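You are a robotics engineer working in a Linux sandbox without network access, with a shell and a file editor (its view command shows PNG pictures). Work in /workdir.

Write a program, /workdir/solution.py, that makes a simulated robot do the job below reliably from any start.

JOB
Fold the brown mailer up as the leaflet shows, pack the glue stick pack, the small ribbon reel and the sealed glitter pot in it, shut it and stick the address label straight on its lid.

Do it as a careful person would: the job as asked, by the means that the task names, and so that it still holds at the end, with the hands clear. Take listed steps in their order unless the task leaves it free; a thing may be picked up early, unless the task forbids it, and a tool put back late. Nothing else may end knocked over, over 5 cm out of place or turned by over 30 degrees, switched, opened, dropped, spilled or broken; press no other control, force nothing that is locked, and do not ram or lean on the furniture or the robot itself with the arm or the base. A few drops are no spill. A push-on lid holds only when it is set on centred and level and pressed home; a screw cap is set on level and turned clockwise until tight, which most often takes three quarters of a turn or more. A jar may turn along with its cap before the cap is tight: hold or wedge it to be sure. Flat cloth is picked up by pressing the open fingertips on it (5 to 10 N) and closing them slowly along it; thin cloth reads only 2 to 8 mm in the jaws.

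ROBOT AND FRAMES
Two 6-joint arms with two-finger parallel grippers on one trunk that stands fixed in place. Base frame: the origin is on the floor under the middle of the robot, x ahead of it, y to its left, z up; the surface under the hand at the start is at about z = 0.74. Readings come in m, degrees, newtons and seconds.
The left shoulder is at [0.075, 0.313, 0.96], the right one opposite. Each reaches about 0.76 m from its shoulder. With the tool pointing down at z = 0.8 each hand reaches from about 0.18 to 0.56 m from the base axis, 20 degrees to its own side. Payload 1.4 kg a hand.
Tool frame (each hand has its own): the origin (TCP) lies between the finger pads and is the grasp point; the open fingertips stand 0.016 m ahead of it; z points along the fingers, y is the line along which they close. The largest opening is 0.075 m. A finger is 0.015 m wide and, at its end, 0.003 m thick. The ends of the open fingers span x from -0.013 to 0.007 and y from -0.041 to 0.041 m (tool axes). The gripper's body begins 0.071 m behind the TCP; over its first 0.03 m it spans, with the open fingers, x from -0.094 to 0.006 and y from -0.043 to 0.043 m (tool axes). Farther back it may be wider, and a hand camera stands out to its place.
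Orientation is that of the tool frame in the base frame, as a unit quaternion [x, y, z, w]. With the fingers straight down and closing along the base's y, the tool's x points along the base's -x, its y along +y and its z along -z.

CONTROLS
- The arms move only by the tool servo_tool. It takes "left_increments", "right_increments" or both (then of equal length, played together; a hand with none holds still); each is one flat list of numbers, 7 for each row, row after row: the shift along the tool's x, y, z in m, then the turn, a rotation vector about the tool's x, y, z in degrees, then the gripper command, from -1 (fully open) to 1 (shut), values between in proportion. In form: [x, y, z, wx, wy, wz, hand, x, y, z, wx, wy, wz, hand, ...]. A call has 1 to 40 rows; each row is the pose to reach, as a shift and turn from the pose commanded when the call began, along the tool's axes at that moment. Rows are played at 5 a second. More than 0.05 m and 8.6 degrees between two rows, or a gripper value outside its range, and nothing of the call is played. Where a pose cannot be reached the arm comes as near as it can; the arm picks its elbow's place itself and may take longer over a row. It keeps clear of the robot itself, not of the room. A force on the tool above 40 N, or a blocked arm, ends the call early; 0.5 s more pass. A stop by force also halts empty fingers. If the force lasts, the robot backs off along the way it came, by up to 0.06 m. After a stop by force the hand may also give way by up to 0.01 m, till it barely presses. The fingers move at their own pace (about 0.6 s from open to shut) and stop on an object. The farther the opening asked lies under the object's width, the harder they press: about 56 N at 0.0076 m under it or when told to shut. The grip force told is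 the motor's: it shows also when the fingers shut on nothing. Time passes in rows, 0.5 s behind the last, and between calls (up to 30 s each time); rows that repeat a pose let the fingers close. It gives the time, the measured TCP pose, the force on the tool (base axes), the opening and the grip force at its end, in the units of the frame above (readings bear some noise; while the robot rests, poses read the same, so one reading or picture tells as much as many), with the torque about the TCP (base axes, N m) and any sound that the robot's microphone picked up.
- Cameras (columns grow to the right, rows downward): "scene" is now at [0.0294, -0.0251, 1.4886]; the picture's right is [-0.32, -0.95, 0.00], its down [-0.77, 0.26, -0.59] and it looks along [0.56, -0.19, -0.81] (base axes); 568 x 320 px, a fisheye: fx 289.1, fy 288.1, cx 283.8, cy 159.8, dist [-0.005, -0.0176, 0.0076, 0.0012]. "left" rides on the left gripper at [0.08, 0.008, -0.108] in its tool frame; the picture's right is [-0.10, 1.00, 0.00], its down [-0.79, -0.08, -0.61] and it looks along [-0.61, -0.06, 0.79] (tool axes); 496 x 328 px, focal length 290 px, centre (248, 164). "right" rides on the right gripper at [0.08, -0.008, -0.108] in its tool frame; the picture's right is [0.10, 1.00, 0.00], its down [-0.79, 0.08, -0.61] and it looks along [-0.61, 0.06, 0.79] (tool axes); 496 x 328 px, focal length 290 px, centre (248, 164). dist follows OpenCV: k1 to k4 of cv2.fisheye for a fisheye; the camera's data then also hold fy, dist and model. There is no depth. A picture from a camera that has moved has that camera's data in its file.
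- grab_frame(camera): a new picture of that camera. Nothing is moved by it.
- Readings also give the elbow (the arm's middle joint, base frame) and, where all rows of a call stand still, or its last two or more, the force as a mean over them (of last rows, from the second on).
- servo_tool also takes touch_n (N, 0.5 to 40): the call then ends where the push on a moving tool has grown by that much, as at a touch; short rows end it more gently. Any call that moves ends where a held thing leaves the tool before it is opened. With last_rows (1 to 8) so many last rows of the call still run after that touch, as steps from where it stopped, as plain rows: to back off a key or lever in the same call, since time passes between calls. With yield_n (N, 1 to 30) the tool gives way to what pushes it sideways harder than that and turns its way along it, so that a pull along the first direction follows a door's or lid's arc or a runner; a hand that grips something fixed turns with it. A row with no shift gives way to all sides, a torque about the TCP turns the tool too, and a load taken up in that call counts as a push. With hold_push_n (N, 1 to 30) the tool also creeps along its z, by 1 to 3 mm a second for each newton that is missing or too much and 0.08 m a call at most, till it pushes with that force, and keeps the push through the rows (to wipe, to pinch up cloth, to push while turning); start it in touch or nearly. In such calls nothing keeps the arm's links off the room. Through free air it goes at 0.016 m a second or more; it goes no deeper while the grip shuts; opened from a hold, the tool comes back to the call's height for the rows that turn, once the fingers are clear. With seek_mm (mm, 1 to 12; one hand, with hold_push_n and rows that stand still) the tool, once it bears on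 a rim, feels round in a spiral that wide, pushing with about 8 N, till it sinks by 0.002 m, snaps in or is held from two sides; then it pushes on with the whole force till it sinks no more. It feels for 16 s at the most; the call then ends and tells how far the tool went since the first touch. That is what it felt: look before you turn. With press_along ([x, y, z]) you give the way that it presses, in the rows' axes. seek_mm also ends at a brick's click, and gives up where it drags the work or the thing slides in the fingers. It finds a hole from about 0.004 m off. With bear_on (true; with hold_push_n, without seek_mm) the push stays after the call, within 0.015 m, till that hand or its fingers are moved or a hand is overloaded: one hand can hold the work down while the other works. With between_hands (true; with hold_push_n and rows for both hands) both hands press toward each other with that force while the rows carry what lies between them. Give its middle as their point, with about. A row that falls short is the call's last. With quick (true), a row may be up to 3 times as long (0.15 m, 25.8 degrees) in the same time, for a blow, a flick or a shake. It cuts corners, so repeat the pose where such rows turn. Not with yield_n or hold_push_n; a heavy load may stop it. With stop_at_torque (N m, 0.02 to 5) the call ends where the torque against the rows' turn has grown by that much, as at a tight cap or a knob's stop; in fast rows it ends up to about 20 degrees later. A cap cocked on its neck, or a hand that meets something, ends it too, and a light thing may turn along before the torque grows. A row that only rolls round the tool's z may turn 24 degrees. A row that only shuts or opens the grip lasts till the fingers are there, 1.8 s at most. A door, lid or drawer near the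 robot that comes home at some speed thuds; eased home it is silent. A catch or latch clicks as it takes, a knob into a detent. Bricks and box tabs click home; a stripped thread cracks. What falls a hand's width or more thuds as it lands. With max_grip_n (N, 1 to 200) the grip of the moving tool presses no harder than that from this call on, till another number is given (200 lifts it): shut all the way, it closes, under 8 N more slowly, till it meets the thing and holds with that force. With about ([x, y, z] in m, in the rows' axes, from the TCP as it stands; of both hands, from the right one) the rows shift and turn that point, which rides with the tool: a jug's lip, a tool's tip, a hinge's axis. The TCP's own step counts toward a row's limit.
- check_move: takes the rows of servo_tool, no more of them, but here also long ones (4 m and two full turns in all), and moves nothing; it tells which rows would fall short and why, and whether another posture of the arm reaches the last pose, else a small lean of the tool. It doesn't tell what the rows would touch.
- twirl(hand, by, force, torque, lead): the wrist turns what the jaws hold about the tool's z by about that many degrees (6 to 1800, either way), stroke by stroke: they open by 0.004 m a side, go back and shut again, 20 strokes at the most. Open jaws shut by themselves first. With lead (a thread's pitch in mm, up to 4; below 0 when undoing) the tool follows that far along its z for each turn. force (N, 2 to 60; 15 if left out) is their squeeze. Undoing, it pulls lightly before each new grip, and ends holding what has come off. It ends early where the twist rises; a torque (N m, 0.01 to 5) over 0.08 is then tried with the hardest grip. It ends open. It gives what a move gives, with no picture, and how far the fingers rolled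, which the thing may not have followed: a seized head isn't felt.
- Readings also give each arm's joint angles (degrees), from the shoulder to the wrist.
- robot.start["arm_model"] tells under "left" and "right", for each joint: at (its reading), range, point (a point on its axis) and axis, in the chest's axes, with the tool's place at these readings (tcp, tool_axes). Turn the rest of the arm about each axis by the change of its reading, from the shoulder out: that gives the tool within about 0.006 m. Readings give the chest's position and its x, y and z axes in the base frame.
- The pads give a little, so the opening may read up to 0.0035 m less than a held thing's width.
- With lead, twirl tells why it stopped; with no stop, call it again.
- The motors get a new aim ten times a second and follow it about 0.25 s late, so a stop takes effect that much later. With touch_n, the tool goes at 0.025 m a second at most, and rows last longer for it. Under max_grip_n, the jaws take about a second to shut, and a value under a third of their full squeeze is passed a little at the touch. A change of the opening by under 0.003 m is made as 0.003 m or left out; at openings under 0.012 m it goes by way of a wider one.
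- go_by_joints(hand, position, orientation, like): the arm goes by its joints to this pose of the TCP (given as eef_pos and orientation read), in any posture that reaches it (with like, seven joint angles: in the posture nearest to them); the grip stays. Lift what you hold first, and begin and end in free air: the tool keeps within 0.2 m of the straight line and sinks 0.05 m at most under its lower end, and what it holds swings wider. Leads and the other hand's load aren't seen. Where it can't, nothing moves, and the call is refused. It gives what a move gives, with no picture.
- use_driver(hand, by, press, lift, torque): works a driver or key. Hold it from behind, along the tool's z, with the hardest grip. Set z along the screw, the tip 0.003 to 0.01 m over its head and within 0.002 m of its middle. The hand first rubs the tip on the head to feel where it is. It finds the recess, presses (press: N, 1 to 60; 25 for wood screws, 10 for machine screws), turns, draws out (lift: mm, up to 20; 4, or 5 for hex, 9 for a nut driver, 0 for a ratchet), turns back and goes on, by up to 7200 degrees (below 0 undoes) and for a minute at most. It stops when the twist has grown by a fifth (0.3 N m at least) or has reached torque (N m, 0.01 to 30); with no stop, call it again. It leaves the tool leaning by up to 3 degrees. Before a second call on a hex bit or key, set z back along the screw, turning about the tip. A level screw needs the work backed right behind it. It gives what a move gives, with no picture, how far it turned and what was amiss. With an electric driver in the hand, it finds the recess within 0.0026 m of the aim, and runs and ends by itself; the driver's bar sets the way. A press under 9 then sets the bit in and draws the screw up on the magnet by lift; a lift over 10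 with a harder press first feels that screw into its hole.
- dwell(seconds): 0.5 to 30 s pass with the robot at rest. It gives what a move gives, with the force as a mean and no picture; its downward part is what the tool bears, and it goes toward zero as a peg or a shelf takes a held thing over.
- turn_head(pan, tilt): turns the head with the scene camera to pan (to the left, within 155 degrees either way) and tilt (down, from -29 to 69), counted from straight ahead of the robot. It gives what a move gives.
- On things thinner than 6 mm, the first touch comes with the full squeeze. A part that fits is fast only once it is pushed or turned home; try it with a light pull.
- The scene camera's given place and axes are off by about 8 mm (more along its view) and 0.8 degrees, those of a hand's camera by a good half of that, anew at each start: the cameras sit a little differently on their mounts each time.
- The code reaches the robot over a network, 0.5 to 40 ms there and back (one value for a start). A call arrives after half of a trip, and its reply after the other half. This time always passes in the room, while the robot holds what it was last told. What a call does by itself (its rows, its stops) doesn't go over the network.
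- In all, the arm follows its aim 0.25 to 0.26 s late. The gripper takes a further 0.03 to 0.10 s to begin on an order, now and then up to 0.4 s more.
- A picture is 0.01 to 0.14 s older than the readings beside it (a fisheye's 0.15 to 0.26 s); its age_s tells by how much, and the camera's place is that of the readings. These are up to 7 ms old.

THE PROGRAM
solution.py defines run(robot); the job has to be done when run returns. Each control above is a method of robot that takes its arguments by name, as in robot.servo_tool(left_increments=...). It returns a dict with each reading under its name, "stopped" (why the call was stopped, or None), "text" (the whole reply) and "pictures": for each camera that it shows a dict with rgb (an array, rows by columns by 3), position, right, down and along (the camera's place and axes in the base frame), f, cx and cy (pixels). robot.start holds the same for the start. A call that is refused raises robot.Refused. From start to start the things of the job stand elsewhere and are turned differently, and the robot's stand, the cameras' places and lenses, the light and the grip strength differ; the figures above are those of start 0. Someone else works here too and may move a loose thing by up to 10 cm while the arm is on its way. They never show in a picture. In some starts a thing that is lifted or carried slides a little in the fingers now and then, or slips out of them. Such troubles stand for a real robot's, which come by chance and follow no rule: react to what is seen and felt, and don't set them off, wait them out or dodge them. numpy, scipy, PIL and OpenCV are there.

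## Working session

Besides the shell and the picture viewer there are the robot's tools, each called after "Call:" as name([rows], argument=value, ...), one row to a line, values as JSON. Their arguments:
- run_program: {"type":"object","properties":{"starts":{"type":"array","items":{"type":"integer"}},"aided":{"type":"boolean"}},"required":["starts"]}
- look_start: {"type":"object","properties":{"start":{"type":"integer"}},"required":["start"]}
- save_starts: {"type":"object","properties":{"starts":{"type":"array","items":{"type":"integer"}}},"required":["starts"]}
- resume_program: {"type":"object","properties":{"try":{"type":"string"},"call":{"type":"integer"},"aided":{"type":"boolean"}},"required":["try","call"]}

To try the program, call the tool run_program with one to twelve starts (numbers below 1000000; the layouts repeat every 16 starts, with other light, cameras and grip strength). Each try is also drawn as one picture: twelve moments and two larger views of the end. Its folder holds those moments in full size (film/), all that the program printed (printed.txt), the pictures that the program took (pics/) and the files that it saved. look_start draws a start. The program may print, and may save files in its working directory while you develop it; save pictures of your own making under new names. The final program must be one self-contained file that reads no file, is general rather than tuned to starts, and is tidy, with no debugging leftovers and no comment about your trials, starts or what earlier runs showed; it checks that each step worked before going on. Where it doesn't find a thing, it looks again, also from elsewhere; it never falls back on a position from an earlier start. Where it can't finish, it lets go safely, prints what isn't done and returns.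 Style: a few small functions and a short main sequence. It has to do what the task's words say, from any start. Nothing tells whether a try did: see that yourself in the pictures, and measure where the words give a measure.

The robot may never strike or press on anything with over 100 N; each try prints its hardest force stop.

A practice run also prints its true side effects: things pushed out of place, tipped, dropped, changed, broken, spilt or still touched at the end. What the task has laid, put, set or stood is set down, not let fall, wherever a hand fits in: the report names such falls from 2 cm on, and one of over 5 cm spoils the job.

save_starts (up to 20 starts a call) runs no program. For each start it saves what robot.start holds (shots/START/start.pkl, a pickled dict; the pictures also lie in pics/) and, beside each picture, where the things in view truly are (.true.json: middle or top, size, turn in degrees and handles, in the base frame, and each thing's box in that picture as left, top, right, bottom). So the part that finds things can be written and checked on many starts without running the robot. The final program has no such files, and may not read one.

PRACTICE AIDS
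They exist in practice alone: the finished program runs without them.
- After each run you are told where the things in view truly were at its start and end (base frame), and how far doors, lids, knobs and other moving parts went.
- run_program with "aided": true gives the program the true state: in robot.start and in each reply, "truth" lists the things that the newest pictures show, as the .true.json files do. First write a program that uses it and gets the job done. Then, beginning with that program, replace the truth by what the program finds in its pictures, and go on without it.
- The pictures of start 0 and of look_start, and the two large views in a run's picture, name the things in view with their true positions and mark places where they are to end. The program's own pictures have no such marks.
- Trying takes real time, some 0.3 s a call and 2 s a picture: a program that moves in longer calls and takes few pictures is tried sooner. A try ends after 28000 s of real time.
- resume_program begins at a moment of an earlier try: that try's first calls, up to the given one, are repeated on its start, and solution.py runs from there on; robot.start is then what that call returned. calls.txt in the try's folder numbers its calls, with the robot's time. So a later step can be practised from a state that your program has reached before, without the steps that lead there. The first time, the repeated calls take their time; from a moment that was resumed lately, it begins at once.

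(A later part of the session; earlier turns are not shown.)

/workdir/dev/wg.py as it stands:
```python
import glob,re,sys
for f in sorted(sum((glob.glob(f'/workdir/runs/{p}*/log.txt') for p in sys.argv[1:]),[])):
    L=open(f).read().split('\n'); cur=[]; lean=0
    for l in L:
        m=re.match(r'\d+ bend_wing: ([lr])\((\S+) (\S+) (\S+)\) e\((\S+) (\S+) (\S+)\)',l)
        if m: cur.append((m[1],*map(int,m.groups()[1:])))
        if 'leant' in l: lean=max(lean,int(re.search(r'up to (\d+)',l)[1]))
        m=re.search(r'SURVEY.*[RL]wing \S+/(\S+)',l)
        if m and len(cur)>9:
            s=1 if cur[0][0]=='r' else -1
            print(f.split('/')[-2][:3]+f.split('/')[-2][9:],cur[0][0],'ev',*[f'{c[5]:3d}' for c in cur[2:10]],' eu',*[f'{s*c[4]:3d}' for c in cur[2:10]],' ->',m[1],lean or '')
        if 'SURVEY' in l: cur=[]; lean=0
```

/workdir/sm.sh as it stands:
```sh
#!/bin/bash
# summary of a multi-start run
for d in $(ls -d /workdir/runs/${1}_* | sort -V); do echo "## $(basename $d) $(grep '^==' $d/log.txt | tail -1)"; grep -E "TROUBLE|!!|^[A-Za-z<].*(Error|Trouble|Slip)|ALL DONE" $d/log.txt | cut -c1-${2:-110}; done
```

Call:
run_program(starts=[43,44,37,42,46,40,39,32,47,35,38,33], aided=true)

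```text
start 43: the program ran to its end; ended at 682 s after 370 calls; force stops 1, the hardest at 40 N; side effects: order box is still touched; picture: runs/101_start43/film.png
truly, at the start (base frame, m): brown mailer middle [0.447, -0.06, 0.741], turned 43.0 degrees; glue stick pack middle [0.493, 0.396, 0.754], turned 174.0 degrees; brown mailer inside top [0.445, -0.057, 0.743], turned 43.0 degrees; small ribbon reel middle [0.292, 0.367, 0.761], turned -98.0 degrees; sealed glitter pot middle [0.489, 0.279, 0.765], turned 4.0 degrees; address label middle [0.387, -0.323, 0.815], turned -59.0 degrees; brown mailer right lid wing middle [0.411, 0.119, 0.741], turned to 0.0 degrees (shut 90.0, open 0.0); brown mailer tuck flap middle [0.291, 0.105, 0.741], turned to -0.0 degrees (shut 90.0, open 0.0); order parts board middle [0.393, 0.284, 0.746], turned -86.0 degrees; brown mailer lid middle [0.341, 0.052, 0.741], turned to -0.0 degrees (shut 90.0, open 0.0); label feeder middle [0.426, -0.299, 0.777], turned -59.0 degrees; brown mailer right back ear middle [0.473, 0.07, 0.741], turned to 0.0 degrees (shut 90.0, open 0.0); brown mailer back wall middle [0.394, -0.003, 0.741], turned to -0.0 degrees (shut 90.0, open 0.0); brown mailer left lid wing middle [0.271, -0.013, 0.741], turned to 0.0 degrees (shut 90.0, open 0.0); brown mailer right outer wall middle [0.531, 0.019, 0.741], turned to -0.0 degrees (shut 90.0, open 0.0); brown mailer right wall top middle [0.553, 0.04, 0.741], turned to -0.0 degrees (shut 90.0, open 0.0)
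truly, at the end (base frame, m): brown mailer middle [0.489, 0.054, 0.741], turned -74.0 degrees; brown mailer inside top [0.493, 0.055, 0.743], turned -74.0 degrees; small ribbon reel middle [0.291, 0.369, 0.761], turned -97.0 degrees; sealed glitter pot middle [0.488, 0.28, 0.765], turned 4.0 degrees; address label middle [0.386, -0.324, 0.815], turned -58.0 degrees; brown mailer back wall middle [0.542, 0.07, 0.768], turned to 82.9 degrees (shut 90.0, open 0.0); brown mailer front wall middle [0.437, 0.039, 0.768], turned to 84.2 degrees (shut 90.0, open 0.0); brown mailer left back ear middle [0.497, 0.144, 0.769], turned to 91.5 degrees (shut 90.0, open 0.0); brown mailer left front ear middle [0.435, 0.128, 0.769], turned to 86.3 degrees (shut 90.0, open 0.0); brown mailer left outer wall middle [0.457, 0.164, 0.746], turned to 10.4 degrees (shut 90.0, open 0.0); brown mailer lid middle [0.555, 0.073, 0.843], turned to -4.3 degrees (shut 90.0, open 0.0); brown mailer right front ear middle [0.483, -0.037, 0.769], turned to 86.7 degrees (shut 90.0, open 0.0); brown mailer right back ear middle [0.546, -0.022, 0.769], turned to 80.4 degrees (shut 90.0, open 0.0); brown mailer right lid wing middle [0.581, -0.019, 0.844], turned to 1.1 degrees (shut 90.0, open 0.0); brown mailer right inner wall middle [0.517, -0.04, 0.795], turned to 86.2 degrees (shut 90.0, open 0.0); brown mailer right outer wall middle [0.519, -0.047, 0.762], turned to 50.5 degrees (shut 90.0, open 0.0)
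truly, parts that move: brown mailer right lid wing turns from 90 (shut) to 0 (open) degrees: 0 at the start, 0 to 5.9 on the way, 1.1 at the end; brown mailer tuck flap turns from 90 (shut) to 0 (open) degrees: -0 at the start, -5.1 to -0 on the way, -0.9 at the end; brown mailer lid turns from 90 (shut) to 0 (open) degrees: -0 at the start, -17.6 to 3.1 on the way, -4.3 at the end; brown mailer right back ear turns from 90 (shut) to 0 (open) degrees: 0 at the start, -69.9 to 132.2 on the way, 80.4 at the end; brown mailer back wall turns from 90 (shut) to 0 (open) degrees: -0 at the start, -0 to 158.3 on the way, 82.9 at the end; brown mailer left lid wing turns from 90 (shut) to 0 (open) degrees: 0 at the start, 0 to 0.1 on the way, 0 at the end; brown mailer right outer wall turns from 90 (shut) to 0 (open) degrees: -0 at the start, -0.1 to 90.5 on the way, 50.5 at the end; brown mailer right wall top turns from 90 (shut) to 0 (open) degrees: -0 at the start, -4.8 to 61.4 on the way, 30.6 at the end

start 44: the program ran to its end; ended at 1159 s after 675 calls; force stops 3, the hardest at 40 N; side effects: none; picture: runs/101_start44/film.png
truly, at the start (base frame, m): brown mailer middle [0.41, -0.102, 0.741], turned -108.0 degrees; glue stick pack middle [0.448, 0.138, 0.754], turned -11.0 degrees; brown mailer inside top [0.414, -0.103, 0.743], turned -108.0 degrees; small ribbon reel middle [0.347, 0.259, 0.76], turned -1.0 degrees; sealed glitter pot middle [0.562, 0.224, 0.765], turned 119.0 degrees; address label middle [0.428, -0.391, 0.815], turned -118.0 degrees; brown mailer right outer wall middle [0.374, -0.211, 0.741], turned to -0.0 degrees (shut 90.0, open 0.0); brown mailer right wall top middle [0.365, -0.24, 0.741], turned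 to -0.0 degrees (shut 90.0, open 0.0); brown mailer right inner wall middle [0.355, -0.267, 0.741], turned to -0.0 degrees (shut 90.0, open 0.0); brown mailer right back ear middle [0.449, -0.228, 0.741], turned to 0.0 degrees (shut 90.0, open 0.0); brown mailer right front ear middle [0.304, -0.18, 0.741], turned to -0.0 degrees (shut 90.0, open 0.0); brown mailer back wall middle [0.484, -0.127, 0.741], turned to -0.0 degrees (shut 90.0, open 0.0); brown mailer front wall middle [0.336, -0.078, 0.741], turned to 0.0 degrees (shut 90.0, open 0.0); brown mailer right lid wing middle [0.527, -0.242, 0.741], turned to 0.0 degrees (shut 90.0, open 0.0); brown mailer lid middle [0.557, -0.151, 0.741], turned to -0.0 degrees (shut 90.0, open 0.0); label feeder middle [0.469, -0.412, 0.777], turned -118.0 degrees
truly, at the end (base frame, m): address label middle [0.44, -0.101, 0.794], turned -89.0 degrees; label feeder middle [0.469, -0.412, 0.777], turned -118.0 degrees; order parts board middle [0.485, 0.24, 0.746], turned -107.0 degrees; brown mailer right wall top middle [0.446, -0.166, 0.795], turned to 88.3 degrees (shut 90.0, open 0.0)
truly, parts that move: brown mailer right outer wall turns from 90 (shut) to 0 (open) degrees: -0 at the start, -0.1 to 90.5 on the way, 89.5 at the end; brown mailer right wall top turns from 90 (shut) to 0 (open) degrees: -0 at the start, -0.5 to 97.9 on the way, 88.3 at the end; brown mailer right inner wall turns from 90 (shut) to 0 (open) degrees: -0 at the start, -3.5 to 110.7 on the way, 90.9 at the end; brown mailer right back ear turns from 90 (shut) to 0 (open) degrees: 0 at the start, -71.6 to 154.9 on the way, 89.4 at the end; brown mailer right front ear turns from 90 (shut) to 0 (open) degrees: -0 at the start, -21.7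 to 162 on the way, 89.4 at the end; brown mailer back wall turns from 90 (shut) to 0 (open) degrees: -0 at the start, -0 to 158.8 on the way, 91.2 at the end; brown mailer front wall turns from 90 (shut) to 0 (open) degrees: 0 at the start, 0 to 144.1 on the way, 89.2 at the end; brown mailer right lid wing turns from 90 (shut) to 0 (open) degrees: 0 at the start, 0 to 172 on the way, 88.9 at the end

start 37: the program ran to its end; ended at 501 s after 256 calls; force stops 2, the hardest at 40 N; side effects: order label feed is still touched; picture: runs/101_start37/film.png
truly, at the start (base frame, m): brown mailer middle [0.433, -0.062, 0.741], turned 133.0 degrees; glue stick pack middle [0.402, 0.225, 0.761], turned -56.0 degrees; brown mailer inside top [0.43, -0.065, 0.743], turned 133.0 degrees; small ribbon reel middle [0.309, 0.156, 0.761], turned -132.0 degrees; sealed glitter pot middle [0.333, 0.304, 0.765], turned -148.0 degrees; address label middle [0.361, -0.403, 0.815], turned -75.0 degrees; brown mailer right inner wall middle [0.314, 0.064, 0.741], turned to -0.0 degrees (shut 90.0, open 0.0); brown mailer right wall top middle [0.334, 0.043, 0.741], turned to -0.0 degrees (shut 90.0, open 0.0); order parts board middle [0.359, 0.231, 0.746], turned -113.0 degrees; brown mailer right outer wall middle [0.355, 0.021, 0.741], turned to -0.0 degrees (shut 90.0, open 0.0); brown mailer right front ear middle [0.416, 0.068, 0.741], turned to -0.0 degrees (shut 90.0, open 0.0); brown mailer right back ear middle [0.304, -0.037, 0.741], turned to 0.0 degrees (shut 90.0, open 0.0); brown mailer lid middle [0.321, -0.168, 0.741], turned to -0.0 degrees (shut 90.0, open 0.0); brown mailer right lid wing middle [0.254, -0.099, 0.741], turned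 to 0.0 degrees (shut 90.0, open 0.0); brown mailer back wall middle [0.376, -0.116, 0.741], turned to -0.0 degrees (shut 90.0, open 0.0); brown mailer tuck flap middle [0.268, -0.218, 0.741], turned to -0.0 degrees (shut 90.0, open 0.0)
truly, at the end (base frame, m): brown mailer middle [0.431, -0.115, 0.741], turned -94.0 degrees; brown mailer inside top [0.435, -0.115, 0.743], turned -94.0 degrees; small ribbon reel middle [0.298, 0.155, 0.76], turned -125.0 degrees; address label middle [0.36, -0.408, 0.815], turned -74.0 degrees; brown mailer back wall middle [0.485, -0.119, 0.768], turned to 83.9 degrees (shut 90.0, open 0.0); brown mailer right back ear middle [0.467, -0.222, 0.768], turned to 31.1 degrees (shut 90.0, open 0.0); brown mailer front wall middle [0.377, -0.112, 0.768], turned to 85.8 degrees (shut 90.0, open 0.0); brown mailer left back ear middle [0.468, -0.033, 0.769], turned to 91.0 degrees (shut 90.0, open 0.0); brown mailer left front ear middle [0.405, -0.027, 0.768], turned to 85.6 degrees (shut 90.0, open 0.0); brown mailer right wall top middle [0.421, -0.26, 0.742], turned to 0.2 degrees (shut 90.0, open 0.0); brown mailer right lid wing middle [0.488, -0.215, 0.844], turned to -1.3 degrees (shut 90.0, open 0.0); brown mailer right inner wall middle [0.419, -0.289, 0.742], turned to 0.1 degrees (shut 90.0, open 0.0); brown mailer right outer wall middle [0.423, -0.23, 0.742], turned to 0.4 degrees (shut 90.0, open 0.0); brown mailer left outer wall middle [0.438, 0.0, 0.742], turned to 0.4 degrees (shut 90.0, open 0.0); brown mailer lid middle [0.494, -0.119, 0.844], turned to -0.8 degrees (shut 90.0, open 0.0); brown mailer right front ear middle [0.384, -0.215, 0.768], turned to 35.9 degrees (shut 90.0, open 0.0)
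truly, parts that move: brown mailer right inner wall turns from 90 (shut) to 0 (open) degrees: -0 at the start, -0 to 0.3 on the way, 0.1 at the end; brown mailer right wall top turns from 90 (shut) to 0 (open) degrees: -0 at the start, -0 to 0.5 on the way, 0.2 at the end; brown mailer right outer wall turns from 90 (shut) to 0 (open) degrees: -0 at the start, -0 to 2.3 on the way, 0.4 at the end; brown mailer right front ear turns from 90 (shut) to 0 (open) degrees: -0 at the start, -22.1 to 63.8 on the way, 35.9 at the end; brown mailer right back ear turns from 90 (shut) to 0 (open) degrees: 0 at the start, -12.6 to 63.1 on the way, 31.1 at the end; brown mailer lid turns from 90 (shut) to 0 (open) degrees: -0 at the start, -3 to 1.5 on the way, -0.8 at the end; brown mailer right lid wing turns from 90 (shut) to 0 (open) degrees: 0 at the start, -3.6 to 0.3 on the way, -1.3 at the end; brown mailer back wall turns from 90 (shut) to 0 (open) degrees: -0 at the start, -0 to 146 on the way, 83.9 at the end

start 42: the program ran to its end; ended at 1147 s after 684 calls; force stops 0; side effects: none; picture: runs/101_start42/film.png
truly, at the start (base frame, m): brown mailer middle [0.334, -0.08, 0.741], turned -132.0 degrees; glue stick pack middle [0.442, 0.246, 0.761], turned -96.0 degrees; brown mailer inside top [0.337, -0.083, 0.743], turned -132.0 degrees; small ribbon reel middle [0.218, 0.183, 0.76], turned 42.0 degrees; sealed glitter pot middle [0.372, 0.235, 0.765], turned -140.0 degrees; address label middle [0.312, -0.443, 0.815], turned -110.0 degrees; brown mailer left front ear middle [0.348, 0.051, 0.741], turned to -0.0 degrees (shut 90.0, open 0.0); brown mailer left wall top middle [0.43, 0.028, 0.741], turned to -0.0 degrees (shut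 90.0, open 0.0); brown mailer left outer wall middle [0.41, 0.006, 0.741], turned to -0.0 degrees (shut 90.0, open 0.0); brown mailer left inner wall middle [0.449, 0.05, 0.741], turned to -0.0 degrees (shut 90.0, open 0.0); brown mailer front wall middle [0.276, -0.029, 0.741], turned to 0.0 degrees (shut 90.0, open 0.0); order parts board middle [0.357, 0.254, 0.746], turned -96.0 degrees; brown mailer right outer wall middle [0.257, -0.166, 0.741], turned to -0.0 degrees (shut 90.0, open 0.0); brown mailer back wall middle [0.392, -0.132, 0.741], turned to -0.0 degrees (shut 90.0, open 0.0); brown mailer right back ear middle [0.32, -0.211, 0.741], turned to 0.0 degrees (shut 90.0, open 0.0); brown mailer right wall top middle [0.238, -0.189, 0.741], turned to -0.0 degrees (shut 90.0, open 0.0)
truly, at the end (base frame, m): address label middle [0.416, -0.09, 0.794], turned -86.0 degrees; label feeder middle [0.355, -0.458, 0.777], turned -110.0 degrees; order parts board middle [0.357, 0.254, 0.746], turned -96.0 degrees; brown mailer right wall top middle [0.422, -0.152, 0.795], turned to 87.3 degrees (shut 90.0, open 0.0)
truly, parts that move: brown mailer left front ear turns from 90 (shut) to 0 (open) degrees: -0 at the start, -22.5 to 155 on the way, 89.4 at the end; brown mailer left wall top turns from 90 (shut) to 0 (open) degrees: -0 at the start, -0.1 to 98.6 on the way, 94.8 at the end; brown mailer left outer wall turns from 90 (shut) to 0 (open) degrees: -0 at the start, -0.1 to 90.5 on the way, 89.5 at the end; brown mailer left inner wall turns from 90 (shut) to 0 (open) degrees: -0 at the start, -0 to 109.4 on the way, 84.4 at the end; brown mailer front wall turns from 90 (shut) to 0 (open) degrees: 0 at the start, 0 to 144.3 on the way, 89.3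 at the end; brown mailer right outer wall turns from 90 (shut) to 0 (open) degrees: -0 at the start, -0.1 to 90.5 on the way, 89.5 at the end; brown mailer back wall turns from 90 (shut) to 0 (open) degrees: -0 at the start, -0 to 151.4 on the way, 91.2 at the end; brown mailer right back ear turns from 90 (shut) to 0 (open) degrees: 0 at the start, -46.6 to 152.6 on the way, 89.4 at the end

start 46: the program ran to its end; ended at 1148 s after 672 calls; force stops 0; side effects: none; picture: runs/101_start46/film.png
truly, at the start (base frame, m): brown mailer middle [0.38, -0.017, 0.741], turned -87.0 degrees; glue stick pack middle [0.333, 0.278, 0.761], turned 171.0 degrees; brown mailer inside top [0.384, -0.017, 0.743], turned -87.0 degrees; small ribbon reel middle [0.367, 0.35, 0.764], turned -15.0 degrees; sealed glitter pot middle [0.476, 0.353, 0.765], turned -123.0 degrees; address label middle [0.352, -0.329, 0.815], turned -85.0 degrees; label feeder middle [0.397, -0.326, 0.777], turned -85.0 degrees; brown mailer left inner wall middle [0.37, 0.157, 0.741], turned to -0.0 degrees (shut 90.0, open 0.0); brown mailer left front ear middle [0.297, 0.086, 0.741], turned to -0.0 degrees (shut 90.0, open 0.0); brown mailer left wall top middle [0.371, 0.128, 0.741], turned to -0.0 degrees (shut 90.0, open 0.0); brown mailer left outer wall middle [0.373, 0.098, 0.741], turned to -0.0 degrees (shut 90.0, open 0.0); brown mailer right inner wall middle [0.39, -0.191, 0.741], turned to -0.0 degrees (shut 90.0, open 0.0); brown mailer left back ear middle [0.45, 0.095, 0.741], turned to 0.0 degrees (shut 90.0, open 0.0); brown mailer front wall middle [0.302, -0.022, 0.741], turned to 0.0 degrees (shut 90.0, open 0.0); order parts board middle [0.454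, 0.293, 0.746], turned -88.0 degrees; brown mailer right wall top middle [0.388, -0.162, 0.741], turned to -0.0 degrees (shut 90.0, open 0.0)
truly, at the end (base frame, m): address label middle [0.433, -0.034, 0.794], turned -88.0 degrees; label feeder middle [0.397, -0.326, 0.777], turned -85.0 degrees; order parts board middle [0.454, 0.293, 0.746], turned -88.0 degrees
truly, parts that move: brown mailer left inner wall turns from 90 (shut) to 0 (open) degrees: -0 at the start, -0.5 to 113.5 on the way, 84.5 at the end; brown mailer left front ear turns from 90 (shut) to 0 (open) degrees: -0 at the start, -25.5 to 156.3 on the way, 89.4 at the end; brown mailer left wall top turns from 90 (shut) to 0 (open) degrees: -0 at the start, -0.1 to 99.1 on the way, 94.7 at the end; brown mailer left outer wall turns from 90 (shut) to 0 (open) degrees: -0 at the start, -0.1 to 90.5 on the way, 89.5 at the end; brown mailer right inner wall turns from 90 (shut) to 0 (open) degrees: -0 at the start, -0 to 111.7 on the way, 93.9 at the end; brown mailer left back ear turns from 90 (shut) to 0 (open) degrees: 0 at the start, -29.6 to 153.9 on the way, 89.5 at the end; brown mailer front wall turns from 90 (shut) to 0 (open) degrees: 0 at the start, -1.1 to 145.4 on the way, 89.3 at the end; brown mailer right wall top turns from 90 (shut) to 0 (open) degrees: -0 at the start, -0.3 to 97.3 on the way, 85.3 at the end

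start 40: the program ran to its end; ended at 1058 s after 608 calls; force stops 0; side effects: none; picture: runs/101_start40/film.png
truly, at the start (base frame, m): brown mailer middle [0.435, -0.077, 0.741], turned -104.0 degrees; glue stick pack middle [0.566, 0.317, 0.761], turned -85.0 degrees; brown mailer inside top [0.438, -0.078, 0.743], turned -104.0 degrees; small ribbon reel middle [0.447, 0.254, 0.764], turned -3.0 degrees; sealed glitter pot middle [0.425, 0.343, 0.765], turned -71.0 degrees; address label middle [0.511, -0.366, 0.815], turned -82.0 degrees; brown mailer left front ear middle [0.386, 0.045, 0.741], turned to -0.0 degrees (shut 90.0, open 0.0); brown mailer left inner wall middle [0.477, 0.091, 0.741], turned to -0.0 degrees (shut 90.0, open 0.0); brown mailer left wall top middle [0.47, 0.063, 0.741], turned to -0.0 degrees (shut 90.0, open 0.0); order parts board middle [0.453, 0.322, 0.746], turned -98.0 degrees; brown mailer left outer wall middle [0.463, 0.034, 0.741], turned to -0.0 degrees (shut 90.0, open 0.0); brown mailer front wall middle [0.359, -0.058, 0.741], turned to 0.0 degrees (shut 90.0, open 0.0); brown mailer left back ear middle [0.535, 0.008, 0.741], turned to 0.0 degrees (shut 90.0, open 0.0); brown mailer right inner wall middle [0.392, -0.246, 0.741], turned to -0.0 degrees (shut 90.0, open 0.0); brown mailer right wall top middle [0.399, -0.218, 0.741], turned to -0.0 degrees (shut 90.0, open 0.0); label feeder middle [0.556, -0.359, 0.777], turned -82.0 degrees
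truly, at the end (base frame, m): address label middle [0.412, -0.066, 0.794], turned -85.0 degrees; order parts board middle [0.453, 0.322, 0.746], turned -98.0 degrees; label feeder middle [0.556, -0.359, 0.777], turned -82.0 degrees
truly, parts that move: brown mailer left front ear turns from 90 (shut) to 0 (open) degrees: -0 at the start, -28.9 to 163.3 on the way, 89.4 at the end; brown mailer left inner wall turns from 90 (shut) to 0 (open) degrees: -0 at the start, -1.2 to 110.4 on the way, 84.5 at the end; brown mailer left wall top turns from 90 (shut) to 0 (open) degrees: -0 at the start, -0 to 99.4 on the way, 94.7 at the end; brown mailer left outer wall turns from 90 (shut) to 0 (open) degrees: -0 at the start, -0.1 to 90.5 on the way, 89.5 at the end; brown mailer front wall turns from 90 (shut) to 0 (open) degrees: 0 at the start, 0 to 147.1 on the way, 89.3 at the end; brown mailer left back ear turns from 90 (shut) to 0 (open) degrees: 0 at the start, -34.7 to 154 on the way, 89.5 at the end; brown mailer right inner wall turns from 90 (shut) to 0 (open) degrees: -0 at the start, -0 to 109.8 on the way, 92.5 at the end; brown mailer right wall top turns from 90 (shut) to 0 (open) degrees: -0 at the start, -0 to 98.4 on the way, 86.7 at the end

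start 39: the program ran to its end; ended at 1087 s after 619 calls; force stops 0; side effects: none; picture: runs/101_start39/film.png
truly, at the start (base frame, m): brown mailer middle [0.453, -0.046, 0.741], turned 117.0 degrees; glue stick pack middle [0.464, 0.342, 0.761], turned 144.0 degrees; brown mailer inside top [0.449, -0.048, 0.743], turned 117.0 degrees; small ribbon reel middle [0.378, 0.214, 0.76], turned -48.0 degrees; sealed glitter pot middle [0.355, 0.373, 0.765], turned 120.0 degrees; address label middle [0.41, -0.413, 0.815], turned -74.0 degrees; brown mailer lid middle [0.316, -0.117, 0.741], turned to -0.0 degrees (shut 90.0, open 0.0); brown mailer back wall middle [0.383, -0.082, 0.741], turned to -0.0 degrees (shut 90.0, open 0.0); brown mailer tuck flap middle [0.251, -0.15, 0.741], turned to -0.0 degrees (shut 90.0, open 0.0); brown mailer right lid wing middle [0.271, -0.032, 0.741], turned to 0.0 degrees (shut 90.0, open 0.0); brown mailer left lid wing middle [0.359, -0.203, 0.741], turned to 0.0 degrees (shut 90.0, open 0.0); brown mailer right back ear middle [0.336, 0.014, 0.741], turned to 0.0 degrees (shut 90.0, open 0.0); brown mailer left back ear middle [0.434, -0.177, 0.741], turned to 0.0 degrees (shut 90.0, open 0.0); brown mailer right inner wall middle [0.374, 0.108, 0.741], turned to 0.0 degrees (shut 90.0, open 0.0); brown mailer right outer wall middle [0.401, 0.056, 0.741], turned to -0.0 degrees (shut 90.0, open 0.0); brown mailer left outer wall middle [0.505, -0.149, 0.741], turned to -0.0 degrees (shut 90.0, open 0.0)
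truly, at the end (base frame, m): address label middle [0.433, -0.078, 0.794], turned -84.0 degrees; label feeder middle [0.454, -0.401, 0.777], turned -74.0 degrees; order parts board middle [0.414, 0.308, 0.746], turned -88.0 degrees
truly, parts that move: brown mailer lid turns from 90 (shut) to 0 (open) degrees: -0 at the start, -69.4 to 91.5 on the way, 91.4 at the end; brown mailer back wall turns from 90 (shut) to 0 (open) degrees: -0 at the start, -0 to 147.2 on the way, 91.2 at the end; brown mailer tuck flap turns from 90 (shut) to 0 (open) degrees: -0 at the start, -1.7 to 140.1 on the way, 88.1 at the end; brown mailer right lid wing turns from 90 (shut) to 0 (open) degrees: 0 at the start, 0 to 172 on the way, 88.8 at the end; brown mailer left lid wing turns from 90 (shut) to 0 (open) degrees: 0 at the start, 0 to 172 on the way, 89.2 at the end; brown mailer right back ear turns from 90 (shut) to 0 (open) degrees: 0 at the start, -29.6 to 155.2 on the way, 89.4 at the end; brown mailer left back ear turns from 90 (shut) to 0 (open) degrees: 0 at the start, -29.6 to 152.3 on the way, 89.4 at the end; brown mailer right inner wall turns from 90 (shut) to 0 (open) degrees: 0 at the start, -0.1 to 110.9 on the way, 90.6 at the end

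start 32: the program ran to its end; ended at 1136 s after 656 calls; force stops 0; side effects: none; picture: runs/101_start32/film.png
truly, at the start (base frame, m): brown mailer middle [0.37, -0.067, 0.741], turned -91.0 degrees; glue stick pack middle [0.353, 0.374, 0.761], turned 141.0 degrees; brown mailer inside top [0.374, -0.067, 0.743], turned -91.0 degrees; small ribbon reel middle [0.579, 0.309, 0.76], turned 126.0 degrees; sealed glitter pot middle [0.491, 0.235, 0.765], turned 174.0 degrees; address label middle [0.452, -0.401, 0.815], turned -60.0 degrees; brown mailer front wall middle [0.292, -0.066, 0.741], turned to 0.0 degrees (shut 90.0, open 0.0); brown mailer right front ear middle [0.293, -0.173, 0.741], turned to -0.0 degrees (shut 90.0, open 0.0); brown mailer right outer wall middle [0.369, -0.182, 0.741], turned to -0.0 degrees (shut 90.0, open 0.0); brown mailer back wall middle [0.448, -0.068, 0.741], turned to -0.0 degrees (shut 90.0, open 0.0); brown mailer left front ear middle [0.295, 0.041, 0.741], turned to -0.0 degrees (shut 90.0, open 0.0); brown mailer left outer wall middle [0.371, 0.048, 0.741], turned to -0.0 degrees (shut 90.0, open 0.0); brown mailer right wall top middle [0.369, -0.212, 0.741], turned to -0.0 degrees (shut 90.0, open 0.0); brown mailer right back ear middle [0.446, -0.175, 0.741], turned to 0.0 degrees (shut 90.0, open 0.0); brown mailer left wall top middle [0.372, 0.078, 0.741], turned to -0.0 degrees (shut 90.0, open 0.0); brown mailer right inner wall middle [0.368, -0.241, 0.741], turned to -0.0 degrees (shut 90.0, open 0.0)
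truly, at the end (base frame, m): address label middle [0.423, -0.051, 0.794], turned -86.0 degrees; label feeder middle [0.491, -0.378, 0.777], turned -60.0 degrees; order parts board middle [0.44, 0.296, 0.746], turned -90.0 degrees
truly, parts that move: brown mailer front wall turns from 90 (shut) to 0 (open) degrees: 0 at the start, -1 to 145.5 on the way, 89.3 at the end; brown mailer right front ear turns from 90 (shut) to 0 (open) degrees: -0 at the start, -25.7 to 165.9 on the way, 89.4 at the end; brown mailer right outer wall turns from 90 (shut) to 0 (open) degrees: -0 at the start, -0.1 to 90.4 on the way, 89.5 at the end; brown mailer back wall turns from 90 (shut) to 0 (open) degrees: -0 at the start, -0 to 155.2 on the way, 91.2 at the end; brown mailer left front ear turns from 90 (shut) to 0 (open) degrees: -0 at the start, -25.7 to 166.2 on the way, 89.4 at the end; brown mailer left outer wall turns from 90 (shut) to 0 (open) degrees: -0 at the start, -0.1 to 90.5 on the way, 89.5 at the end; brown mailer right wall top turns from 90 (shut) to 0 (open) degrees: -0 at the start, -16 to 97.5 on the way, 92.9 at the end; brown mailer right back ear turns from 90 (shut) to 0 (open) degrees: 0 at the start, -59.9 to 143.1 on the way, 89.4 at the end

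start 47: the program ran to its end; ended at 1049 s after 613 calls; force stops 0; side effects: none; picture: runs/101_start47/film.png
truly, at the start (base frame, m): brown mailer middle [0.442, -0.064, 0.741], turned 144.0 degrees; glue stick pack middle [0.464, 0.322, 0.761], turned -142.0 degrees; brown mailer inside top [0.44, -0.068, 0.743], turned 144.0 degrees; small ribbon reel middle [0.326, 0.173, 0.764], turned 40.0 degrees; sealed glitter pot middle [0.271, 0.342, 0.759], turned -40.0 degrees; address label middle [0.339, -0.434, 0.815], turned -111.0 degrees; label feeder middle [0.382, -0.451, 0.777], turned -111.0 degrees; brown mailer right inner wall middle [0.302, 0.038, 0.741], turned to -0.0 degrees (shut 90.0, open 0.0); order parts board middle [0.36, 0.247, 0.746], turned -89.0 degrees; brown mailer right wall top middle [0.325, 0.021, 0.741], turned to -0.0 degrees (shut 90.0, open 0.0); brown mailer right front ear middle [0.401, 0.061, 0.741], turned to -0.0 degrees (shut 90.0, open 0.0); brown mailer right outer wall middle [0.35, 0.004, 0.741], turned to -0.0 degrees (shut 90.0, open 0.0); brown mailer right back ear middle [0.311, -0.063, 0.741], turned to 0.0 degrees (shut 90.0, open 0.0); brown mailer front wall middle [0.488, -0.002, 0.741], turned to 0.0 degrees (shut 90.0, open 0.0); brown mailer tuck flap middle [0.308, -0.248, 0.741], turned to -0.0 degrees (shut 90.0, open 0.0); brown mailer left lid wing middle [0.428, -0.246, 0.741], turned to 0.0 degrees (shut 90.0, open 0.0)
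truly, at the end (base frame, m): address label middle [0.455, -0.09, 0.794], turned -87.0 degrees; label feeder middle [0.382, -0.451, 0.777], turned -111.0 degrees; order parts board middle [0.36, 0.247, 0.746], turned -89.0 degrees
truly, parts that move: brown mailer right inner wall turns from 90 (shut) to 0 (open) degrees: -0 at the start, -0 to 113.7 on the way, 93.3 at the end; brown mailer right wall top turns from 90 (shut) to 0 (open) degrees: -0 at the start, -0 to 97.3 on the way, 85.9 at the end; brown mailer right front ear turns from 90 (shut) to 0 (open) degrees: -0 at the start, -23.1 to 161.2 on the way, 89.4 at the end; brown mailer right outer wall turns from 90 (shut) to 0 (open) degrees: -0 at the start, -0.1 to 90.5 on the way, 89.5 at the end; brown mailer right back ear turns from 90 (shut) to 0 (open) degrees: 0 at the start, -32.3 to 157.1 on the way, 89.4 at the end; brown mailer front wall turns from 90 (shut) to 0 (open) degrees: 0 at the start, 0 to 144.6 on the way, 89.3 at the end; brown mailer tuck flap turns from 90 (shut) to 0 (open) degrees: -0 at the start, -2.4 to 139.3 on the way, 88.1 at the end; brown mailer left lid wing turns from 90 (shut) to 0 (open) degrees: 0 at the start, 0 to 172 on the way, 91.2 at the end

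start 35: the program ran to its end; ended at 1140 s after 657 calls; force stops 0; side effects: none; picture: runs/101_start35/film.png
truly, at the start (base frame, m): brown mailer middle [0.501, -0.127, 0.741], turned -15.0 degrees; glue stick pack middle [0.599, 0.298, 0.761], turned 120.0 degrees; brown mailer inside top [0.502, -0.123, 0.743], turned -15.0 degrees; small ribbon reel middle [0.427, 0.323, 0.764], turned -173.0 degrees; sealed glitter pot middle [0.367, 0.205, 0.765], turned -139.0 degrees; address label middle [0.436, -0.366, 0.815], turned -110.0 degrees; brown mailer left inner wall middle [0.333, -0.082, 0.741], turned to -0.0 degrees (shut 90.0, open 0.0); brown mailer left wall top middle [0.361, -0.09, 0.741], turned to -0.0 degrees (shut 90.0, open 0.0); brown mailer left front ear middle [0.378, -0.173, 0.741], turned to -0.0 degrees (shut 90.0, open 0.0); brown mailer left outer wall middle [0.39, -0.097, 0.741], turned to -0.0 degrees (shut 90.0, open 0.0); brown mailer left back ear middle [0.417, -0.025, 0.741], turned to 0.0 degrees (shut 90.0, open 0.0); brown mailer left lid wing middle [0.448, 0.048, 0.741], turned to 0.0 degrees (shut 90.0, open 0.0); brown mailer front wall middle [0.481, -0.202, 0.741], turned to 0.0 degrees (shut 90.0, open 0.0); order parts board middle [0.482, 0.251, 0.746], turned -92.0 degrees; brown mailer back wall middle [0.521, -0.051, 0.741], turned to -0.0 degrees (shut 90.0, open 0.0); brown mailer tuck flap middle [0.559, 0.093, 0.741], turned to -0.0 degrees (shut 90.0, open 0.0)
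truly, at the end (base frame, m): address label middle [0.43, -0.075, 0.794], turned -82.0 degrees; label feeder middle [0.479, -0.381, 0.777], turned -110.0 degrees; order parts board middle [0.482, 0.251, 0.746], turned -92.0 degrees
truly, parts that move: brown mailer left inner wall turns from 90 (shut) to 0 (open) degrees: -0 at the start, -0 to 111.4 on the way, 84.9 at the end; brown mailer left wall top turns from 90 (shut) to 0 (open) degrees: -0 at the start, -0.1 to 99.4 on the way, 94.3 at the end; brown mailer left front ear turns from 90 (shut) to 0 (open) degrees: -0 at the start, -24.9 to 159.2 on the way, 89.4 at the end; brown mailer left outer wall turns from 90 (shut) to 0 (open) degrees: -0 at the start, -0.1 to 90.5 on the way, 89.5 at the end; brown mailer left back ear turns from 90 (shut) to 0 (open) degrees: 0 at the start, -45.5 to 151.9 on the way, 89.4 at the end; brown mailer left lid wing turns from 90 (shut) to 0 (open) degrees: 0 at the start, -0.1 to 172 on the way, 88.8 at the end; brown mailer front wall turns from 90 (shut) to 0 (open) degrees: 0 at the start, -0.1 to 145.2 on the way, 89.3 at the end; brown mailer back wall turns from 90 (shut) to 0 (open) degrees: -0 at the start, -0 to 151.1 on the way, 91.2 at the end

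start 38: the program ran to its end; ended at 1056 s after 632 calls; force stops 0; side effects: none; picture: runs/101_start38/film.png
truly, at the start (base frame, m): brown mailer middle [0.35, 0.023, 0.741], turned -157.0 degrees; glue stick pack middle [0.328, 0.303, 0.76], turned -124.0 degrees; brown mailer inside top [0.351, 0.02, 0.743], turned -157.0 degrees; small ribbon reel middle [0.437, 0.34, 0.764], turned 0.0 degrees; sealed glitter pot middle [0.318, 0.482, 0.76], turned -146.0 degrees; address label middle [0.319, -0.298, 0.815], turned -94.0 degrees; brown mailer right outer wall middle [0.244, -0.021, 0.741], turned to -0.0 degrees (shut 90.0, open 0.0); brown mailer right wall top middle [0.216, -0.033, 0.741], turned to -0.0 degrees (shut 90.0, open 0.0); brown mailer right front ear middle [0.221, 0.052, 0.741], turned to -0.0 degrees (shut 90.0, open 0.0); brown mailer right back ear middle [0.281, -0.089, 0.741], turned to 0.0 degrees (shut 90.0, open 0.0); brown mailer right inner wall middle [0.19, -0.044, 0.741], turned to -0.0 degrees (shut 90.0, open 0.0); brown mailer front wall middle [0.32, 0.095, 0.741], turned to 0.0 degrees (shut 90.0, open 0.0); brown mailer back wall middle [0.38, -0.049, 0.741], turned to -0.0 degrees (shut 90.0, open 0.0); brown mailer right lid wing middle [0.322, -0.157, 0.741], turned to 0.0 degrees (shut 90.0, open 0.0); brown mailer lid middle [0.41, -0.119, 0.741], turned to -0.0 degrees (shut 90.0, open 0.0); brown mailer left outer wall middle [0.456, 0.068, 0.741], turned to -0.0 degrees (shut 90.0, open 0.0)
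truly, at the end (base frame, m): address label middle [0.417, 0.019, 0.794], turned -86.0 degrees; order parts board middle [0.402, 0.399, 0.746], turned -83.0 degrees; label feeder middle [0.364, -0.301, 0.777], turned -94.0 degrees
truly, parts that move: brown mailer right outer wall turns from 90 (shut) to 0 (open) degrees: -0 at the start, -0.1 to 90.2 on the way, 89.5 at the end; brown mailer right wall top turns from 90 (shut) to 0 (open) degrees: -0 at the start, -0 to 98.8 on the way, 87.5 at the end; brown mailer right front ear turns from 90 (shut) to 0 (open) degrees: -0 at the start, -26.6 to 161.8 on the way, 89.4 at the end; brown mailer right back ear turns from 90 (shut) to 0 (open) degrees: 0 at the start, -48.6 to 147.8 on the way, 89.4 at the end; brown mailer right inner wall turns from 90 (shut) to 0 (open) degrees: -0 at the start, -0 to 110.5 on the way, 91.7 at the end; brown mailer front wall turns from 90 (shut) to 0 (open) degrees: 0 at the start, 0 to 145.8 on the way, 89.3 at the end; brown mailer back wall turns from 90 (shut) to 0 (open) degrees: -0 at the start, -0 to 151.9 on the way, 91.2 at the end; brown mailer right lid wing turns from 90 (shut) to 0 (open) degrees: 0 at the start, 0 to 172 on the way, 88.9 at the end

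start 33: the program ran to its end; ended at 1139 s after 670 calls; force stops 0; side effects: none; picture: runs/101_start33/film.png
truly, at the start (base frame, m): brown mailer middle [0.471, -0.197, 0.741], turned -123.0 degrees; glue stick pack middle [0.633, 0.179, 0.761], turned -46.0 degrees; brown mailer inside top [0.474, -0.199, 0.743], turned -123.0 degrees; small ribbon reel middle [0.413, 0.123, 0.76], turned -8.0 degrees; sealed glitter pot middle [0.549, 0.278, 0.765], turned -108.0 degrees; address label middle [0.565, -0.491, 0.815], turned -65.0 degrees; brown mailer right front ear middle [0.348, -0.244, 0.741], turned to -0.0 degrees (shut 90.0, open 0.0); brown mailer front wall middle [0.405, -0.154, 0.741], turned to 0.0 degrees (shut 90.0, open 0.0); brown mailer right outer wall middle [0.408, -0.293, 0.741], turned to -0.0 degrees (shut 90.0, open 0.0); brown mailer right wall top middle [0.391, -0.318, 0.741], turned to -0.0 degrees (shut 90.0, open 0.0); brown mailer right inner wall middle [0.375, -0.342, 0.741], turned to -0.0 degrees (shut 90.0, open 0.0); brown mailer right back ear middle [0.476, -0.328, 0.741], turned to 0.0 degrees (shut 90.0, open 0.0); brown mailer back wall middle [0.536, -0.239, 0.741], turned to -0.0 degrees (shut 90.0, open 0.0); brown mailer left front ear middle [0.465, -0.065, 0.741], turned to -0.0 degrees (shut 90.0, open 0.0); order parts board middle [0.532, 0.213, 0.746], turned -91.0 degrees; brown mailer left outer wall middle [0.533, -0.1, 0.741], turned to -0.0 degrees (shut 90.0, open 0.0)
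truly, at the end (base frame, m): brown mailer middle [0.43, -0.129, 0.741], turned -92.0 degrees; glue stick pack middle [0.464, -0.128, 0.752], turned -94.0 degrees; brown mailer inside top [0.434, -0.13, 0.743], turned -92.0 degrees; small ribbon reel middle [0.423, -0.104, 0.755], turned 16.0 degrees; sealed glitter pot middle [0.422, -0.174, 0.756], turned -109.0 degrees; address label middle [0.565, -0.491, 0.815], turned -65.0 degrees; brown mailer right lid wing middle [0.425, -0.206, 0.809], turned to 90.9 degrees (shut 90.0, open 0.0); brown mailer tuck flap middle [0.379, -0.128, 0.842], turned to 62.4 degrees (shut 90.0, open 0.0); brown mailer right wall top middle [0.427, -0.215, 0.795], turned to 82.0 degrees (shut 90.0, open 0.0); brown mailer right outer wall middle [0.427, -0.218, 0.768], turned to 89.5 degrees (shut 90.0, open 0.0); brown mailer right inner wall middle [0.427, -0.211, 0.77], turned to 97.1 degrees (shut 90.0, open 0.0); brown mailer left lid wing middle [0.431, -0.053, 0.809], turned to 90.9 degrees (shut 90.0, open 0.0); brown mailer left wall top middle [0.433, -0.044, 0.794], turned to 94.9 degrees (shut 90.0, open 0.0); brown mailer lid middle [0.44, -0.13, 0.824], turned to 53.0 degrees (shut 90.0, open 0.0); brown mailer left outer wall middle [0.433, -0.041, 0.768], turned to 89.5 degrees (shut 90.0, open 0.0); brown mailer front wall middle [0.379, -0.128, 0.768], turned to 91.0 degrees (shut 90.0, open 0.0)
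truly, parts that move: brown mailer right front ear turns from 90 (shut) to 0 (open) degrees: -0 at the start, -24.4 to 151.9 on the way, 89.4 at the end; brown mailer front wall turns from 90 (shut) to 0 (open) degrees: 0 at the start, 0 to 145.1 on the way, 91 at the end; brown mailer right outer wall turns from 90 (shut) to 0 (open) degrees: -0 at the start, -0.1 to 90.5 on the way, 89.5 at the end; brown mailer right wall top turns from 90 (shut) to 0 (open) degrees: -0 at the start, -0 to 92.5 on the way, 82 at the end; brown mailer right inner wall turns from 90 (shut) to 0 (open) degrees: -0 at the start, -0 to 111.3 on the way, 97.1 at the end; brown mailer right back ear turns from 90 (shut) to 0 (open) degrees: 0 at the start, -27.7 to 157.3 on the way, 89.4 at the end; brown mailer back wall turns from 90 (shut) to 0 (open) degrees: -0 at the start, -0 to 146.2 on the way, 91.3 at the end; brown mailer left front ear turns from 90 (shut) to 0 (open) degrees: -0 at the start, -24.4 to 158.3 on the way, 89.4 at the end
```

```bash
cd /workdir; ./sm.sh 101 130; python3 dev/wg.py 101
```

```text
## 101_start32 == s18: call 654, t=0 s, real 2387 s
   TROUBLE inner
ALL DONE
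## 101_start33 == s16: call 560, t=0 s, real 1928 s
   TROUBLE the left wing did not stay bent
   TROUBLE the lid did not stay bent
   TROUBLE the lid did not stay bent
<run_path>.Trouble: the lid did not stay bent
## 101_start35 == s18: call 654, t=0 s, real 2252 s
   TROUBLE inner
ALL DONE
## 101_start37 == s5: call 203, t=0 s, real 713 s
   !! a move ended early: out of reach {'left': [-33, -31, -33]}
   TROUBLE a move ended early: out of reach
   TROUBLE the right back ear did not stay bent
   !! a move ended early: stopped in row 16 (right hand): the force on the tool passed its limit at 40 N (the readings are from af
   TROUBLE a move ended early: stopped in row 16 (right hand): the force on the tool passed its limit at 40 N (the readings are fr
   !! a move ended early: stopped in row 7 (right hand): the force on the tool passed its limit at 40 N (the readings are from aft
<run_path>.Trouble: a move ended early: stopped in row 7 (right hand): the force on the tool passed its limit at 40 N (the reading
## 101_start38 == s18: call 630, t=0 s, real 2126 s
   TROUBLE inner
ALL DONE
## 101_start39 == s18: call 617, t=0 s, real 2128 s
   TROUBLE inner
ALL DONE
## 101_start40 == s18: call 606, t=0 s, real 2111 s
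   TROUBLE inner
ALL DONE
## 101_start42 == s18: call 682, t=0 s, real 2402 s
   TROUBLE the left wing did not stay bent
   TROUBLE a finger landed on the glue stick pack
   TROUBLE inner
ALL DONE
## 101_start43 == s7: call 265, t=0 s, real 1047 s
   !! a move ended early: stopped in row 21 (left hand): the force on the tool passed its limit at 40 N (the readings are from aft
   TROUBLE a move ended early: stopped in row 21 (left hand): the force on the tool passed its limit at 40 N (the readings are fro
   TROUBLE the tab did not click
   !! a pose is out of reach {'right': [-101, -87]}
   TROUBLE a pose is out of reach
   !! a pose is out of reach {'right': [-102, -87]}
<run_path>.Trouble: a pose is out of reach
## 101_start44 == s18: call 673, t=0 s, real 2418 s
   !! a move ended early: stopped in row 13 (right hand): the force on the tool passed its limit at 40 N (the readings are from af
   TROUBLE a move ended early: stopped in row 13 (right hand): the force on the tool passed its limit at 40 N (the readings are fr
   !! a move ended early: stopped in row 4 (left hand): the force on the tool passed its limit at 40 N (the readings are from afte
   TROUBLE a move ended early: stopped in row 4 (left hand): the force on the tool passed its limit at 40 N (the readings are from
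   TROUBLE inner
ALL DONE
## 101_start46 == s18: call 670, t=0 s, real 2286 s
   TROUBLE the front did not stay bent
   TROUBLE inner
ALL DONE
## 101_start47 == s18: call 610, t=0 s, real 2119 s
   TROUBLE inner
ALL DONE
10132 r ev   6   6   4  -3  -4  -3  -2   3  eu   1  -1  -2  -4  -6  -6  -7  -1  -> 92 
10132 l ev   4   3   2  -2   0  -1   1   2  eu   0   0  -1  -1  -4  -6  -5  -1  -> 91 
10133 r ev   0  -2   0  -1   0   2   6   3  eu  -1  -4  -5  -2  -4  -3  -1   2  -> 91 
10133 l ev   0   0   1  -2   5  13  26  20  eu  -2  -1   1  -1  -4  -1   4   2  -> 26 4
10133 l ev  -2  -3  -4  -8  -5   1   3   2  eu   0   0  -2  -4  -7  -6  -4  -1  -> 89 
10135 r ev   4   6   6   4  -2   0   2   4  eu  -2  -6  -5  -5  -8  -8  -7  -2  -> 90 
10135 l ev   1  -3  -5  -6  -4  -1   0   3  eu   1   1   0  -3  -4  -5  -4  -1  -> 90 
10138 r ev   3   1  -1  -4  -1  -2  -1   2  eu   0   0  -1  -2  -5  -5  -8  -3  -> 91 
10138 l ev   3   3   5   4  -3   0  -1   3  eu   0  -3  -2  -1  -4  -5  -5  -2  -> 90 
10139 r ev   2   2   3   1  -2  -1  -2   2  eu  -2  -5  -3  -3  -5  -6  -7  -3  -> 90 
10139 l ev   0   1  -2  -5  -3   1   0   2  eu  -1   0   0  -2  -4  -3  -5  -1  -> 89 
10140 r ev   1   1   3   1  -3   1   0   1  eu  -1  -4  -4  -3  -5  -5  -5  -1  -> 91 
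10140 l ev   1   1   3  -1  -3  -2  -2   1  eu  -1  -2   0  -2  -5  -5  -6  -1  -> 92 
10142 r ev   2   3   4   3   0  -1  -1   2  eu  -1  -3  -2  -1  -4  -5  -6  -2  -> 90 
10142 l ev   0  -2  -4  -6   0   6  16  20  eu   0   0   0  -2  -4  -1   4  10  -> 29 
10142 l ev   0  -1  -2  -6  -4   1   6   4  eu   1   0  -3  -6  -7  -5  -3   0  -> 91 
10144 r ev   5   4   2  -2  -3  -2  -2   2  eu  -1  -2  -1  -2  -4  -5  -4   1  -> 91 
10144 l ev   2   0  -3  -3  -2   2   4   4  eu   0  -1  -2  -3  -6  -4  -2   3  -> 90 
10146 r ev   0   1   2  -1  -1   1   3   2  eu  -2  -3  -2  -3  -4  -4  -2   1  -> 90 
10146 l ev   0   1   1  -1  -1   1   0   1  eu  -2  -3  -2  -1  -4  -4  -5  -1  -> 92 
10147 r ev   0   2   3  -1  -2  -2  -3   1  eu   0  -3  -1  -2  -3  -5  -8  -2  -> 90 
10147 l ev   2   1   0  -2  -1   2   3   3  eu  -1  -1  -1  -3  -5  -3  -4  -1  -> 91 
```

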